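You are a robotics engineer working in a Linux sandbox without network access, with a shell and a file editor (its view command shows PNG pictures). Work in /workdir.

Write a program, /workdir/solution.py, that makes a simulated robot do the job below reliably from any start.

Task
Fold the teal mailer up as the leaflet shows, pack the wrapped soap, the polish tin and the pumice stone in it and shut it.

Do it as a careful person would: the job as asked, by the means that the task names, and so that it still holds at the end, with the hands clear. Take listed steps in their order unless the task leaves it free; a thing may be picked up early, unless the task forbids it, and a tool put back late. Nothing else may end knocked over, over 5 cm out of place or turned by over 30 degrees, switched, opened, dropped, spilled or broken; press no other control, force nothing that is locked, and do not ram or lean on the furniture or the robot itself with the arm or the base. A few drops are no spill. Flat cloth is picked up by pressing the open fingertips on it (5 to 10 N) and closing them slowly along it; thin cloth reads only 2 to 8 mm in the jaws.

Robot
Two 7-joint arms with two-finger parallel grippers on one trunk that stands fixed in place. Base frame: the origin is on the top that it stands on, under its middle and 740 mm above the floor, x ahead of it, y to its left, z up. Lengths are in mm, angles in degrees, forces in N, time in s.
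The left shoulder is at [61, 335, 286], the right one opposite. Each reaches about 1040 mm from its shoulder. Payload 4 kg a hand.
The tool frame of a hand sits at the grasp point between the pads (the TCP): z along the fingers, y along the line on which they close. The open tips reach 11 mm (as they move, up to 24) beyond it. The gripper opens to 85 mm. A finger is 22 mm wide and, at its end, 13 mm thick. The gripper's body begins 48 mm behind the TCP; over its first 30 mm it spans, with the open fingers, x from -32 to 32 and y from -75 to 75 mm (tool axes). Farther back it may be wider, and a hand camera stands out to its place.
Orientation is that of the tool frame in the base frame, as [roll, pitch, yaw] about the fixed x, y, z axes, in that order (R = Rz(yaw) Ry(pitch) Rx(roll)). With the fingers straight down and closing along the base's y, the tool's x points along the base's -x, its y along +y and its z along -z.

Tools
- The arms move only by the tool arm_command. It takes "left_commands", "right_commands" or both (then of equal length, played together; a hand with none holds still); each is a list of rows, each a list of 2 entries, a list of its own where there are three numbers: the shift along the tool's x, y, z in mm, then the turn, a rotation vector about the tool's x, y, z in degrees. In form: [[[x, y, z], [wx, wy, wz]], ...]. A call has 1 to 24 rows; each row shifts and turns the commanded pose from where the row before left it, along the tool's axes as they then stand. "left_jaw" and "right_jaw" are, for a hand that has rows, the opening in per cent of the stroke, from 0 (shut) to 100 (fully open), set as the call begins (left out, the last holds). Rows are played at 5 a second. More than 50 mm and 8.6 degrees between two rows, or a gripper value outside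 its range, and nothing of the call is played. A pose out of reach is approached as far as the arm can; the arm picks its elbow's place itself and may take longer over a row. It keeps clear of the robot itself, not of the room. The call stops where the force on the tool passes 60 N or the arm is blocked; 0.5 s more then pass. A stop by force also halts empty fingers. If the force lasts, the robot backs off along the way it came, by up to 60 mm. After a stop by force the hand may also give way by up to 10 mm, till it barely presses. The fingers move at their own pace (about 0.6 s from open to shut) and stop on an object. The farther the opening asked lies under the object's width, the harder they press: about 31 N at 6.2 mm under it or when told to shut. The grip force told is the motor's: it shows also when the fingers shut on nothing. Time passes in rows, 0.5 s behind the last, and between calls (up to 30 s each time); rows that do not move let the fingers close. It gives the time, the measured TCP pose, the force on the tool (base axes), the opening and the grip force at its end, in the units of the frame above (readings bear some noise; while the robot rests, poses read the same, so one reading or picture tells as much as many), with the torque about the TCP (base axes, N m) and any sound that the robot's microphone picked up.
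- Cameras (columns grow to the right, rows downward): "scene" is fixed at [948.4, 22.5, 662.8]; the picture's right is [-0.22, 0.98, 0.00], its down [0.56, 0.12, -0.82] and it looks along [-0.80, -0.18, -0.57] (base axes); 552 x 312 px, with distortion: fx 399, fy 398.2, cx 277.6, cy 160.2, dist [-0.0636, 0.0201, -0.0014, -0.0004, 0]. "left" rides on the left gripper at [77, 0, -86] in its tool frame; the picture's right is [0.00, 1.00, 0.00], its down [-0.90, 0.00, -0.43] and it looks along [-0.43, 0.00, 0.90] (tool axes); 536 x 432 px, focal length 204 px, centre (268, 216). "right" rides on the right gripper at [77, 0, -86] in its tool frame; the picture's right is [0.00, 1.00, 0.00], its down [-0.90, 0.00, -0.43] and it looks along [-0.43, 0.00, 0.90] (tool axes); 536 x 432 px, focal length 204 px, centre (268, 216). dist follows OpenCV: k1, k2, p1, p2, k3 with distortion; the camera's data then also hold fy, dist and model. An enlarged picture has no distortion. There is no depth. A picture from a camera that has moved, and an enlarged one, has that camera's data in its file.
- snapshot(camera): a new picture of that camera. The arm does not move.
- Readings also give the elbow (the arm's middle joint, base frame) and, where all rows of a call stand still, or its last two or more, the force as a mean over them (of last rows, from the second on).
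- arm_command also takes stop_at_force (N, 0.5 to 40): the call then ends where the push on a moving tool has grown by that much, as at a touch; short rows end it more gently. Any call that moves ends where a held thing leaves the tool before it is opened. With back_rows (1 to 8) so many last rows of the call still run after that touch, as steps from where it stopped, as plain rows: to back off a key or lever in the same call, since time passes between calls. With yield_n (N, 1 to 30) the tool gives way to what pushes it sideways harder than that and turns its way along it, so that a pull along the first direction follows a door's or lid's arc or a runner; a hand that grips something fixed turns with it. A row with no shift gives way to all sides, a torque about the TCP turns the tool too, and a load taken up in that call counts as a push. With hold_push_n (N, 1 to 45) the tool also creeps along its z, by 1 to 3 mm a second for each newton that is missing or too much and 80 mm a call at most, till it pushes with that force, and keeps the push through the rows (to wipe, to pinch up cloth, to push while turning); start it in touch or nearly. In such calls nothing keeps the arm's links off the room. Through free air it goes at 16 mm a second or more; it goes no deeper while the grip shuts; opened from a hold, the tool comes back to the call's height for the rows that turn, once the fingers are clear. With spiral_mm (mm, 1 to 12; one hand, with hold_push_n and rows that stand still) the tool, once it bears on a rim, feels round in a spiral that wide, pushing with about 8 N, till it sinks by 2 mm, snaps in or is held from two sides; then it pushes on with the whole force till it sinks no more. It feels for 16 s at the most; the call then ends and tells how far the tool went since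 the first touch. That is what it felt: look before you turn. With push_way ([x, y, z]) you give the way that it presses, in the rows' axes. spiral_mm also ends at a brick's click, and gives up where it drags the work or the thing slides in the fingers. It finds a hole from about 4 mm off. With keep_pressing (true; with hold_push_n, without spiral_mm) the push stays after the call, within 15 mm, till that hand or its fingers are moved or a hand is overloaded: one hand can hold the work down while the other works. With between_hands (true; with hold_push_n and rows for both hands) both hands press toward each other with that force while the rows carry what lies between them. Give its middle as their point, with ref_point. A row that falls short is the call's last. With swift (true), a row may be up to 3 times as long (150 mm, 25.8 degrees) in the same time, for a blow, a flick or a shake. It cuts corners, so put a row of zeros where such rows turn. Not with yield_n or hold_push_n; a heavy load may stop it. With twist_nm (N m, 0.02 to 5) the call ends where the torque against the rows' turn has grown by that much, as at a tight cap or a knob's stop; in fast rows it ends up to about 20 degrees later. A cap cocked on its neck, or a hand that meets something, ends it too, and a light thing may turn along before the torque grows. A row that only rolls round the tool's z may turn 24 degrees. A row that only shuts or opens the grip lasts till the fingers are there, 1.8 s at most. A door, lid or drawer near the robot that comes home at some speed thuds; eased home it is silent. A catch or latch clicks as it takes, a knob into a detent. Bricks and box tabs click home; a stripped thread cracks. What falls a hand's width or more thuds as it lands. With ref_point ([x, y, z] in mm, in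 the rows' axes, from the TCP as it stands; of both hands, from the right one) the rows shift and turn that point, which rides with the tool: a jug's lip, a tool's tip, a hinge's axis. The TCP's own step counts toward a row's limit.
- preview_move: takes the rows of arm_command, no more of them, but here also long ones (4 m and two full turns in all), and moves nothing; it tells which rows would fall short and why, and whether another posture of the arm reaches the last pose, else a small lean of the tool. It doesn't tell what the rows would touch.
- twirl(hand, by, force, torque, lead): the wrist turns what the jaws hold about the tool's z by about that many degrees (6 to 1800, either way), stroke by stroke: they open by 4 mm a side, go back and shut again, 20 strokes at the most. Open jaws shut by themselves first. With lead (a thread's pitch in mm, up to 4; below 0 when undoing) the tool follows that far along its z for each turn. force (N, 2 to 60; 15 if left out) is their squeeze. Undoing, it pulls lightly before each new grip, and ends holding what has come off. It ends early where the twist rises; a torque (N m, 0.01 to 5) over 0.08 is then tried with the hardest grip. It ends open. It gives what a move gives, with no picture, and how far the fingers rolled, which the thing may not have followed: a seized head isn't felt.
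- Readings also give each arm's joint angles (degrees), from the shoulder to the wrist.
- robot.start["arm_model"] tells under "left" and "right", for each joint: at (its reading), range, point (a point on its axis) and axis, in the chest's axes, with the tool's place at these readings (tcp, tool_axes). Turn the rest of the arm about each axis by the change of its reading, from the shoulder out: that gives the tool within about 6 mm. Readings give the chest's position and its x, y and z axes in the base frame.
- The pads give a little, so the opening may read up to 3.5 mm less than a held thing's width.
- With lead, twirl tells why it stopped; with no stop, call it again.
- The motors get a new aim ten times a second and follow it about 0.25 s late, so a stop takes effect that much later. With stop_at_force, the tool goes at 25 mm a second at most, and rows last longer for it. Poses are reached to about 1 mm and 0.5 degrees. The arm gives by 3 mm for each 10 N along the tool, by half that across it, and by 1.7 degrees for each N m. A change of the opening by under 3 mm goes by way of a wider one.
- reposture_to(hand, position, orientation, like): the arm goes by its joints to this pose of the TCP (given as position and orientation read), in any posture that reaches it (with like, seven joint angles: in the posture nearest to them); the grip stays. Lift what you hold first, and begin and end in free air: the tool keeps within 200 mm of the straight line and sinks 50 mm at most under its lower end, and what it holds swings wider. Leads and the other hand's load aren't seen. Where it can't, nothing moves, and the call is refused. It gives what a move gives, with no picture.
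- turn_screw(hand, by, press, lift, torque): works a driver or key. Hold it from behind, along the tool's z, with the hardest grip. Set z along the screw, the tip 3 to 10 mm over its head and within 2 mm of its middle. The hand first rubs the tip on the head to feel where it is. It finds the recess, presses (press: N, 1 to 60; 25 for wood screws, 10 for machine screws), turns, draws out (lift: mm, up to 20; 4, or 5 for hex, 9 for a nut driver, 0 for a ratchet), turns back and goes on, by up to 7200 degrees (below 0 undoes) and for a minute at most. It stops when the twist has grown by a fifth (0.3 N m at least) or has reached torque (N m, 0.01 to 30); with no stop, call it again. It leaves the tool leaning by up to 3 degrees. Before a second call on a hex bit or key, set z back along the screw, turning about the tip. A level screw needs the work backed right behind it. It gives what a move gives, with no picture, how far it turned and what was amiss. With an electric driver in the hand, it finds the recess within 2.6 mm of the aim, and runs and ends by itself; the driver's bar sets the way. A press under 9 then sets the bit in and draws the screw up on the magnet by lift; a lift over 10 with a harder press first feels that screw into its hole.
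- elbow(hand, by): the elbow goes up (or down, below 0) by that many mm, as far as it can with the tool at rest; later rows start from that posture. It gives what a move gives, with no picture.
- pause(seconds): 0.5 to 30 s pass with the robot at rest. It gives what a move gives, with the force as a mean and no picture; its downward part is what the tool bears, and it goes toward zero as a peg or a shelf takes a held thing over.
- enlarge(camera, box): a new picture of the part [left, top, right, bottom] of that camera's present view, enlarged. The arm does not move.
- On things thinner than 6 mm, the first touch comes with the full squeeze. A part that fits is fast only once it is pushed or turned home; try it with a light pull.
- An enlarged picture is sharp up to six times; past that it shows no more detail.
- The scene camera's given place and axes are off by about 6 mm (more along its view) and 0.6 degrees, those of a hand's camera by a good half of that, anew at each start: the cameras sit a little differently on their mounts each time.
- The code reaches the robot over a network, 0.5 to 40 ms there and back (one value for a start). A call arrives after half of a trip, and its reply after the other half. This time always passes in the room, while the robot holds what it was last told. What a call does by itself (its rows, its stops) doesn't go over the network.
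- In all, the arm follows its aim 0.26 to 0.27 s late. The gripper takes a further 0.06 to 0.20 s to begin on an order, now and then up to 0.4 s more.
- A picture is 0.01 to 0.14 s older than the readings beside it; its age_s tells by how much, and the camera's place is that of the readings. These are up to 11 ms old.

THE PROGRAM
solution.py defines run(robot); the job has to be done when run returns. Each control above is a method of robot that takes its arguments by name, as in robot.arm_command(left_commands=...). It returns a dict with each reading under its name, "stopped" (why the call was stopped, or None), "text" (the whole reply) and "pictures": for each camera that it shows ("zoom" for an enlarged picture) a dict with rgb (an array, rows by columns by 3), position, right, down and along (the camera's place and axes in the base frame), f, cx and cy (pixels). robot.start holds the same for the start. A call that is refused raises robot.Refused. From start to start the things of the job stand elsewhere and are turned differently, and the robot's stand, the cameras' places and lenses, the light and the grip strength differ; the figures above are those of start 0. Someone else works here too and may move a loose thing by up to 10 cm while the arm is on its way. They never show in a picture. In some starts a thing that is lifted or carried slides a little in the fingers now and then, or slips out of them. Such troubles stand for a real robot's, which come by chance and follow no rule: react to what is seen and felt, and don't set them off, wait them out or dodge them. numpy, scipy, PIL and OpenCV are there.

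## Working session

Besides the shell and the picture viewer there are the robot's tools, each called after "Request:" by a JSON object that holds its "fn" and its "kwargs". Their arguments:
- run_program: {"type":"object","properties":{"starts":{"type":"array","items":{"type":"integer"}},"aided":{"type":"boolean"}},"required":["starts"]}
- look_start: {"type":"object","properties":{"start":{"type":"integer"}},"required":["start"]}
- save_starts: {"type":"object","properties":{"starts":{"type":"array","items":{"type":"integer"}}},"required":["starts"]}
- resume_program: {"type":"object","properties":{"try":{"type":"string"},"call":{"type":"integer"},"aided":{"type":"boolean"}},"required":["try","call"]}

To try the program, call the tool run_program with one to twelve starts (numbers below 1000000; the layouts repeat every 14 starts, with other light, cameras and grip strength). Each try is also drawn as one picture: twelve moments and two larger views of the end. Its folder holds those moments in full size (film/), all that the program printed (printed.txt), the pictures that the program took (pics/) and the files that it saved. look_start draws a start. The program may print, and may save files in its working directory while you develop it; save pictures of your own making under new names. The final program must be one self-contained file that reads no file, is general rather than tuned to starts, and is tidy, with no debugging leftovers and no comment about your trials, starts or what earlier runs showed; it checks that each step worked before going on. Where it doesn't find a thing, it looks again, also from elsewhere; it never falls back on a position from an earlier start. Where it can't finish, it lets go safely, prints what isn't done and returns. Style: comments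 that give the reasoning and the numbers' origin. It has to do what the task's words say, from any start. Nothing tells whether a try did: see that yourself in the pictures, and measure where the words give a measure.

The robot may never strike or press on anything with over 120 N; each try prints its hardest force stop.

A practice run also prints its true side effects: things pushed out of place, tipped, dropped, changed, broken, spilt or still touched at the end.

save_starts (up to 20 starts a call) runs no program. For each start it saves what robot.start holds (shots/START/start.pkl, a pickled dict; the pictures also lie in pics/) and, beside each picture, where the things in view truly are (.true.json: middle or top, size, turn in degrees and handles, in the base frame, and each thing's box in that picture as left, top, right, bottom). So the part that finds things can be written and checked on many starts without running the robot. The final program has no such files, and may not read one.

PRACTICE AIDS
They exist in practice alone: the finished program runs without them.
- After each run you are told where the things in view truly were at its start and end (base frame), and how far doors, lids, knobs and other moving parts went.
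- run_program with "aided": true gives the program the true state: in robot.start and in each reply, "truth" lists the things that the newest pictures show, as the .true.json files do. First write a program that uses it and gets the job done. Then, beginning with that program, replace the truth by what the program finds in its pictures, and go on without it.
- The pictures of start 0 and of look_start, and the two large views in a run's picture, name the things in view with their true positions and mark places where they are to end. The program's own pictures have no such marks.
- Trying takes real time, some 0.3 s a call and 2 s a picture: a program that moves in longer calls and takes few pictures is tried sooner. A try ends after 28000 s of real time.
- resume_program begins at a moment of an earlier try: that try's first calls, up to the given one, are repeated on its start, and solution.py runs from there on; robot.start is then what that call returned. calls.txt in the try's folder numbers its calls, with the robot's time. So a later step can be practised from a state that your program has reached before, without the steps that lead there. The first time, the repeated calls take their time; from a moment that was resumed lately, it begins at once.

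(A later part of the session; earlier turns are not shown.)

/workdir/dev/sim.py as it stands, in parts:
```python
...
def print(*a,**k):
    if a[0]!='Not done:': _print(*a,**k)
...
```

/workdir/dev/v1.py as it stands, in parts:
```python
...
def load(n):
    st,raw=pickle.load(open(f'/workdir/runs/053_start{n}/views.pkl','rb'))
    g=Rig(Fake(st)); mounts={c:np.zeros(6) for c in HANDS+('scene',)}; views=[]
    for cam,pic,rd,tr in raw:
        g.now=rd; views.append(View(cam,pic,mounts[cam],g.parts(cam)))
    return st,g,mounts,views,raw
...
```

Request:
{"fn": "run_program", "kwargs": {"starts": [8,11,3], "aided": true}}

```text
start 8: the program ran to its end; ended at 641 s after 474 calls; force stops 0; side effects: none; picture: runs/062_start8/film.png
truly, at the start (base frame, mm): teal mailer middle [213.0, -69.0, 2.0], turned 106.0 degrees; wrapped soap middle [300.0, 222.0, 9.0], turned -36.0 degrees; teal mailer inside top [209.0, -70.0, 3.0], turned 106.0 degrees; polish tin middle [181.0, 285.0, 9.0], turned 132.0 degrees; pumice stone middle [47.0, 163.0, 9.0], turned -20.0 degrees; brass thumb nut middle [295.0, 515.0, 18.0], turned 90.0 degrees; terminal cap middle [295.0, 450.0, 13.0], turned 90.0 degrees; terminal cap middle [295.0, 395.0, 13.0], turned 90.0 degrees; teal mailer front wall middle [296.0, -44.0, 2.0], turned to 0.0 degrees (shut 90.0, open 0.0); teal mailer left front ear middle [330.0, -164.0, 2.0], turned to -0.0 degrees (shut 90.0, open 0.0); clamp bar middle [232.0, 423.0, 14.0], turned 90.0 degrees; anode seal middle [230.0, 515.0, 16.0], turned 90.0 degrees; teal mailer right front ear middle [260.0, 75.0, 2.0], turned to -0.0 degrees (shut 90.0, open 0.0); heating element middle [155.0, 460.0, 68.0], turned 90.0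 degrees; heater flange middle [235.0, 645.0, 94.0], turned 90.0 degrees; teal mailer left outer wall middle [251.0, -197.0, 2.0], turned to -0.0 degrees (shut 90.0, open 0.0)
truly, at the end (base frame, mm): teal mailer middle [270.0, -143.0, 2.0], turned 75.0 degrees; wrapped soap middle [300.0, 222.0, 9.0], turned -36.0 degrees; teal mailer inside top [266.0, -142.0, 3.0], turned 75.0 degrees; polish tin middle [181.0, 285.0, 9.0], turned 132.0 degrees; pumice stone middle [47.0, 163.0, 9.0], turned -20.0 degrees; teal mailer right lid wing middle [183.0, 0.0, 91.0], turned to 1.5 degrees (shut 90.0, open 0.0); teal mailer right inner wall middle [323.0, 51.0, 2.0], turned to 0.0 degrees (shut 90.0, open 0.0); tall peg middle [225.0, -495.0, 59.0], turned 90.0 degrees; ball finial middle [298.0, -498.0, 17.0], turned 90.0 degrees; teal mailer right wall top middle [314.0, 19.0, 2.0], turned to 0.0 degrees (shut 90.0, open 0.0); tall peg middle [225.0, -438.0, 59.0], turned 90.0 degrees; drainer frame middle [225.0, -700.0, 20.0], turned 90.0 degrees; teal mailer right front ear middle [370.0, -42.0, 28.0], turned to -15.0 degrees (shut 90.0, open 0.0); teal mailer right back ear middle [225.0, -1.0, 19.0], turned to 0.5 degrees (shut 90.0, open 0.0); ball finial middle [298.0, -438.0, 17.0], turned 90.0 degrees; teal mailer right outer wall middle [305.0, -14.0, 2.0], turned to 0.1 degrees (shut 90.0, open 0.0)
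truly, parts that move: teal mailer front wall turns from 90 (shut) to 0 (open) degrees: 0 at the start, 0 to 148.2 on the way, 74.5 at the end; teal mailer left front ear turns from 90 (shut) to 0 (open) degrees: -0 at the start, -32.8 to -0 on the way, -15 at the end; teal mailer right front ear turns from 90 (shut) to 0 (open) degrees: -0 at the start, -32.8 to -0 on the way, -15 at the end; teal mailer left outer wall turns from 90 (shut) to 0 (open) degrees: -0 at the start, -0 to 0.3 on the way, 0.1 at the end; teal mailer left wall top turns from 90 (shut) to 0 (open) degrees: 0 at the start, 0 to 0 on the way, -0 at the end; teal mailer back wall turns from 90 (shut) to 0 (open) degrees: -0 at the start, -0 to 75.4 on the way, 35.8 at the end; teal mailer left back ear turns from 90 (shut) to 0 (open) degrees: 0 at the start, 0 to 0.3 on the way, 0.2 at the end; teal mailer left inner wall turns from 90 (shut) to 0 (open) degrees: 0 at the start, 0 to 0 on the way, -0 at the end
Could not fold the front wall: the right hand finds no way
Could not raise the back wall: the right hand finds no way
Could not fold the back wall: the flap is not between the fingers
Could not fold the back wall: the flap is not between the fingers
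Could not fold the back wall: the flap is not between the fingers
Could not fold the back wall: the flap is not between the fingers
Not done: fold the back wall, fold the first front ear, fold the first back ear, roll the first side wall, fold the second front ear, fold the second back ear, roll the second side wall, pack the wrapped soap, pack the polish tin, pack the pumice stone, fold the first wing, fold the second wing, fold the tuck flap, shut the lid
calls 474 pics 96 t 642 cpu 148

start 11: the program ran to its end; ended at 590 s after 348 calls; force stops 0; side effects: none; picture: runs/062_start11/film.png
truly, at the start (base frame, mm): teal mailer middle [258.0, -1.0, 2.0], turned 102.0 degrees; wrapped soap middle [321.0, 319.0, 9.0], turned -66.0 degrees; teal mailer inside top [254.0, -2.0, 3.0], turned 102.0 degrees; polish tin middle [186.0, 361.0, 9.0], turned -163.0 degrees; pumice stone middle [4.0, 225.0, 9.0], turned -121.0 degrees; heater flange middle [285.0, 695.0, 94.0], turned 90.0 degrees; brass thumb nut middle [345.0, 565.0, 18.0], turned 90.0 degrees; teal mailer front wall middle [343.0, 16.0, 2.0], turned to 0.0 degrees (shut 90.0, open 0.0); teal mailer right front ear middle [316.0, 139.0, 2.0], turned to -0.0 degrees (shut 90.0, open 0.0); terminal cap middle [345.0, 500.0, 13.0], turned 90.0 degrees; anode seal middle [280.0, 565.0, 16.0], turned 90.0 degrees; teal mailer left front ear middle [367.0, -106.0, 2.0], turned to -0.0 degrees (shut 90.0, open 0.0); terminal cap middle [345.0, 445.0, 13.0], turned 90.0 degrees; clamp bar middle [282.0, 473.0, 14.0], turned 90.0 degrees; teal mailer right outer wall middle [231.0, 130.0, 2.0], turned to -0.0 degrees (shut 90.0, open 0.0); teal mailer right wall top middle [224.0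, 163.0, 2.0], turned to 0.0 degrees (shut 90.0, open 0.0)
truly, at the end (base frame, mm): teal mailer middle [330.0, -76.0, 2.0], turned 89.0 degrees; wrapped soap middle [321.0, 319.0, 9.0], turned -66.0 degrees; teal mailer inside top [326.0, -76.0, 3.0], turned 89.0 degrees; polish tin middle [186.0, 361.0, 9.0], turned -163.0 degrees; pumice stone middle [4.0, 225.0, 9.0], turned -121.0 degrees; tall peg middle [275.0, -388.0, 59.0], turned 90.0 degrees; tall peg middle [275.0, -445.0, 59.0], turned 90.0 degrees; ball finial middle [348.0, -388.0, 17.0], turned 90.0 degrees; ball finial middle [348.0, -448.0, 17.0], turned 90.0 degrees; tall peg middle [210.0, -388.0, 59.0], turned 90.0 degrees; tall peg middle [210.0, -445.0, 59.0], turned 90.0 degrees; teal mailer right inner wall middle [333.0, 125.0, 2.0], turned to -0.0 degrees (shut 90.0, open 0.0); teal mailer left inner wall middle [328.0, -277.0, 2.0], turned to -0.0 degrees (shut 90.0, open 0.0); teal mailer right wall top middle [333.0, 92.0, 2.0], turned to -0.0 degrees (shut 90.0, open 0.0); teal mailer right lid wing middle [207.0, 40.0, 90.0], turned to -6.7 degrees (shut 90.0, open 0.0); teal mailer left wall top middle [328.0, -244.0, 2.0], turned to -0.0 degrees (shut 90.0, open 0.0)
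truly, parts that move: teal mailer front wall turns from 90 (shut) to 0 (open) degrees: 0 at the start, 0 to 147 on the way, 77.2 at the end; teal mailer right front ear turns from 90 (shut) to 0 (open) degrees: -0 at the start, -27.9 to 162.7 on the way, 90.6 at the end; teal mailer left front ear turns from 90 (shut) to 0 (open) degrees: -0 at the start, -27.9 to -0 on the way, -12.7 at the end; teal mailer right outer wall turns from 90 (shut) to 0 (open) degrees: -0 at the start, -0 to 2.5 on the way, 0.1 at the end; teal mailer right wall top turns from 90 (shut) to 0 (open) degrees: 0 at the start, 0 to 0 on the way, -0 at the end; teal mailer left inner wall turns from 90 (shut) to 0 (open) degrees: 0 at the start, 0 to 0 on the way, -0 at the end; teal mailer left wall top turns from 90 (shut) to 0 (open) degrees: 0 at the start, 0 to 0 on the way, -0 at the end; teal mailer left outer wall turns from 90 (shut) to 0 (open) degrees: -0 at the start, -0 to 0.5 on the way, 0.1 at the end
Could not fold the first back ear: it did not hold
Could not fold the first back ear: it did not hold
Could not fold the first back ear: it did not hold
Could not fold the first back ear: it did not hold
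Not done: fold the first back ear, roll the first side wall, fold the second front ear, fold the second back ear, roll the second side wall, pack the wrapped soap, pack the polish tin, pack the pumice stone, fold the first wing, fold the second wing, fold the tuck flap, shut the lid
calls 348 pics 94 t 590 cpu 154

start 3: the program ran to its end; ended at 485 s after 330 calls; force stops 0; side effects: none; picture: runs/062_start3/film.png
truly, at the start (base frame, mm): teal mailer middle [266.0, -64.0, 2.0], turned 79.0 degrees; wrapped soap middle [292.0, 239.0, 9.0], turned -12.0 degrees; teal mailer inside top [263.0, -63.0, 3.0], turned 79.0 degrees; polish tin middle [206.0, 323.0, 9.0], turned -16.0 degrees; pumice stone middle [157.0, 201.0, 9.0], turned 19.0 degrees; teal mailer right front ear middle [375.0, 42.0, 2.0], turned to -0.0 degrees (shut 90.0, open 0.0); teal mailer front wall middle [352.0, -81.0, 2.0], turned to -0.0 degrees (shut 90.0, open 0.0); teal mailer right outer wall middle [292.0, 67.0, 2.0], turned to 0.0 degrees (shut 90.0, open 0.0); teal mailer right wall top middle [299.0, 100.0, 2.0], turned to 0.0 degrees (shut 90.0, open 0.0); teal mailer right inner wall middle [306.0, 133.0, 2.0], turned to 0.0 degrees (shut 90.0, open 0.0); teal mailer right back ear middle [207.0, 75.0, 2.0], turned to 0.0 degrees (shut 90.0, open 0.0); teal mailer back wall middle [181.0, -47.0, 2.0], turned to -0.0 degrees (shut 90.0, open 0.0); teal mailer left front ear middle [326.0, -203.0, 2.0], turned to -0.0 degrees (shut 90.0, open 0.0); terminal cap middle [295.0, 395.0, 13.0], turned 90.0 degrees; teal mailer left outer wall middle [240.0, -196.0, 2.0], turned to -0.0 degrees (shut 90.0, open 0.0); terminal cap middle [295.0, 450.0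, 13.0], turned 90.0 degrees
truly, at the end (base frame, mm): teal mailer middle [306.0, -148.0, 2.0], turned 90.0 degrees; wrapped soap middle [292.0, 239.0, 9.0], turned -12.0 degrees; teal mailer inside top [302.0, -148.0, 3.0], turned 90.0 degrees; polish tin middle [206.0, 323.0, 9.0], turned -16.0 degrees; pumice stone middle [157.0, 201.0, 9.0], turned 19.0 degrees; drainer frame middle [225.0, -700.0, 20.0], turned 90.0 degrees; rail post middle [135.0, -902.0, 87.0], turned 90.0 degrees; cloth rail middle [70.0, -700.0, 19.0], turned 90.0 degrees; teal mailer right inner wall middle [307.0, 53.0, 2.0], turned to -0.0 degrees (shut 90.0, open 0.0); tall peg middle [160.0, -495.0, 59.0], turned 90.0 degrees; teal mailer right wall top middle [306.0, 20.0, 2.0], turned to -0.0 degrees (shut 90.0, open 0.0); rail post middle [135.0, -962.0, 87.0], turned 90.0 degrees; tall peg middle [225.0, -495.0, 59.0], turned 90.0 degrees; teal mailer right lid wing middle [182.0, -33.0, 89.0], turned to 1.5 degrees (shut 90.0, open 0.0); teal mailer right front ear middle [383.0, -28.0, 27.0], turned to -35.9 degrees (shut 90.0, open 0.0); teal mailer right outer wall middle [306.0, -14.0, 2.0], turned to 0.2 degrees (shut 90.0, open 0.0)
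truly, parts that move: teal mailer right front ear turns from 90 (shut) to 0 (open) degrees: -0 at the start, -65.5 to -0 on the way, -35.9 at the end; teal mailer front wall turns from 90 (shut) to 0 (open) degrees: -0 at the start, -0 to 157 on the way, 77.4 at the end; teal mailer right outer wall turns from 90 (shut) to 0 (open) degrees: 0 at the start, 0 to 1 on the way, 0.2 at the end; teal mailer right wall top turns from 90 (shut) to 0 (open) degrees: 0 at the start, 0 to 0 on the way, -0 at the end; teal mailer right inner wall turns from 90 (shut) to 0 (open) degrees: 0 at the start, 0 to 0 on the way, -0 at the end; teal mailer right back ear turns from 90 (shut) to 0 (open) degrees: 0 at the start, 0 to 0.7 on the way, 0.6 at the end; teal mailer back wall turns from 90 (shut) to 0 (open) degrees: -0 at the start, -0 to 73.1 on the way, 34.5 at the end; teal mailer left front ear turns from 90 (shut) to 0 (open) degrees: -0 at the start, -65.5 to -0 on the way, -35.8 at the end
Could not fold the back wall: the flap is not between the fingers
Could not fold the back wall: the flap is not between the fingers
Could not fold the back wall: the flap is not between the fingers
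Could not fold the back wall: the flap is not between the fingers
Not done: fold the back wall, fold the first front ear, fold the first back ear, roll the first side wall, fold the second front ear, fold the second back ear, roll the second side wall, pack the wrapped soap, pack the polish tin, pack the pumice stone, fold the first wing, fold the second wing, fold the tuck flap, shut the lid
calls 330 pics 76 t 485 cpu 106
```

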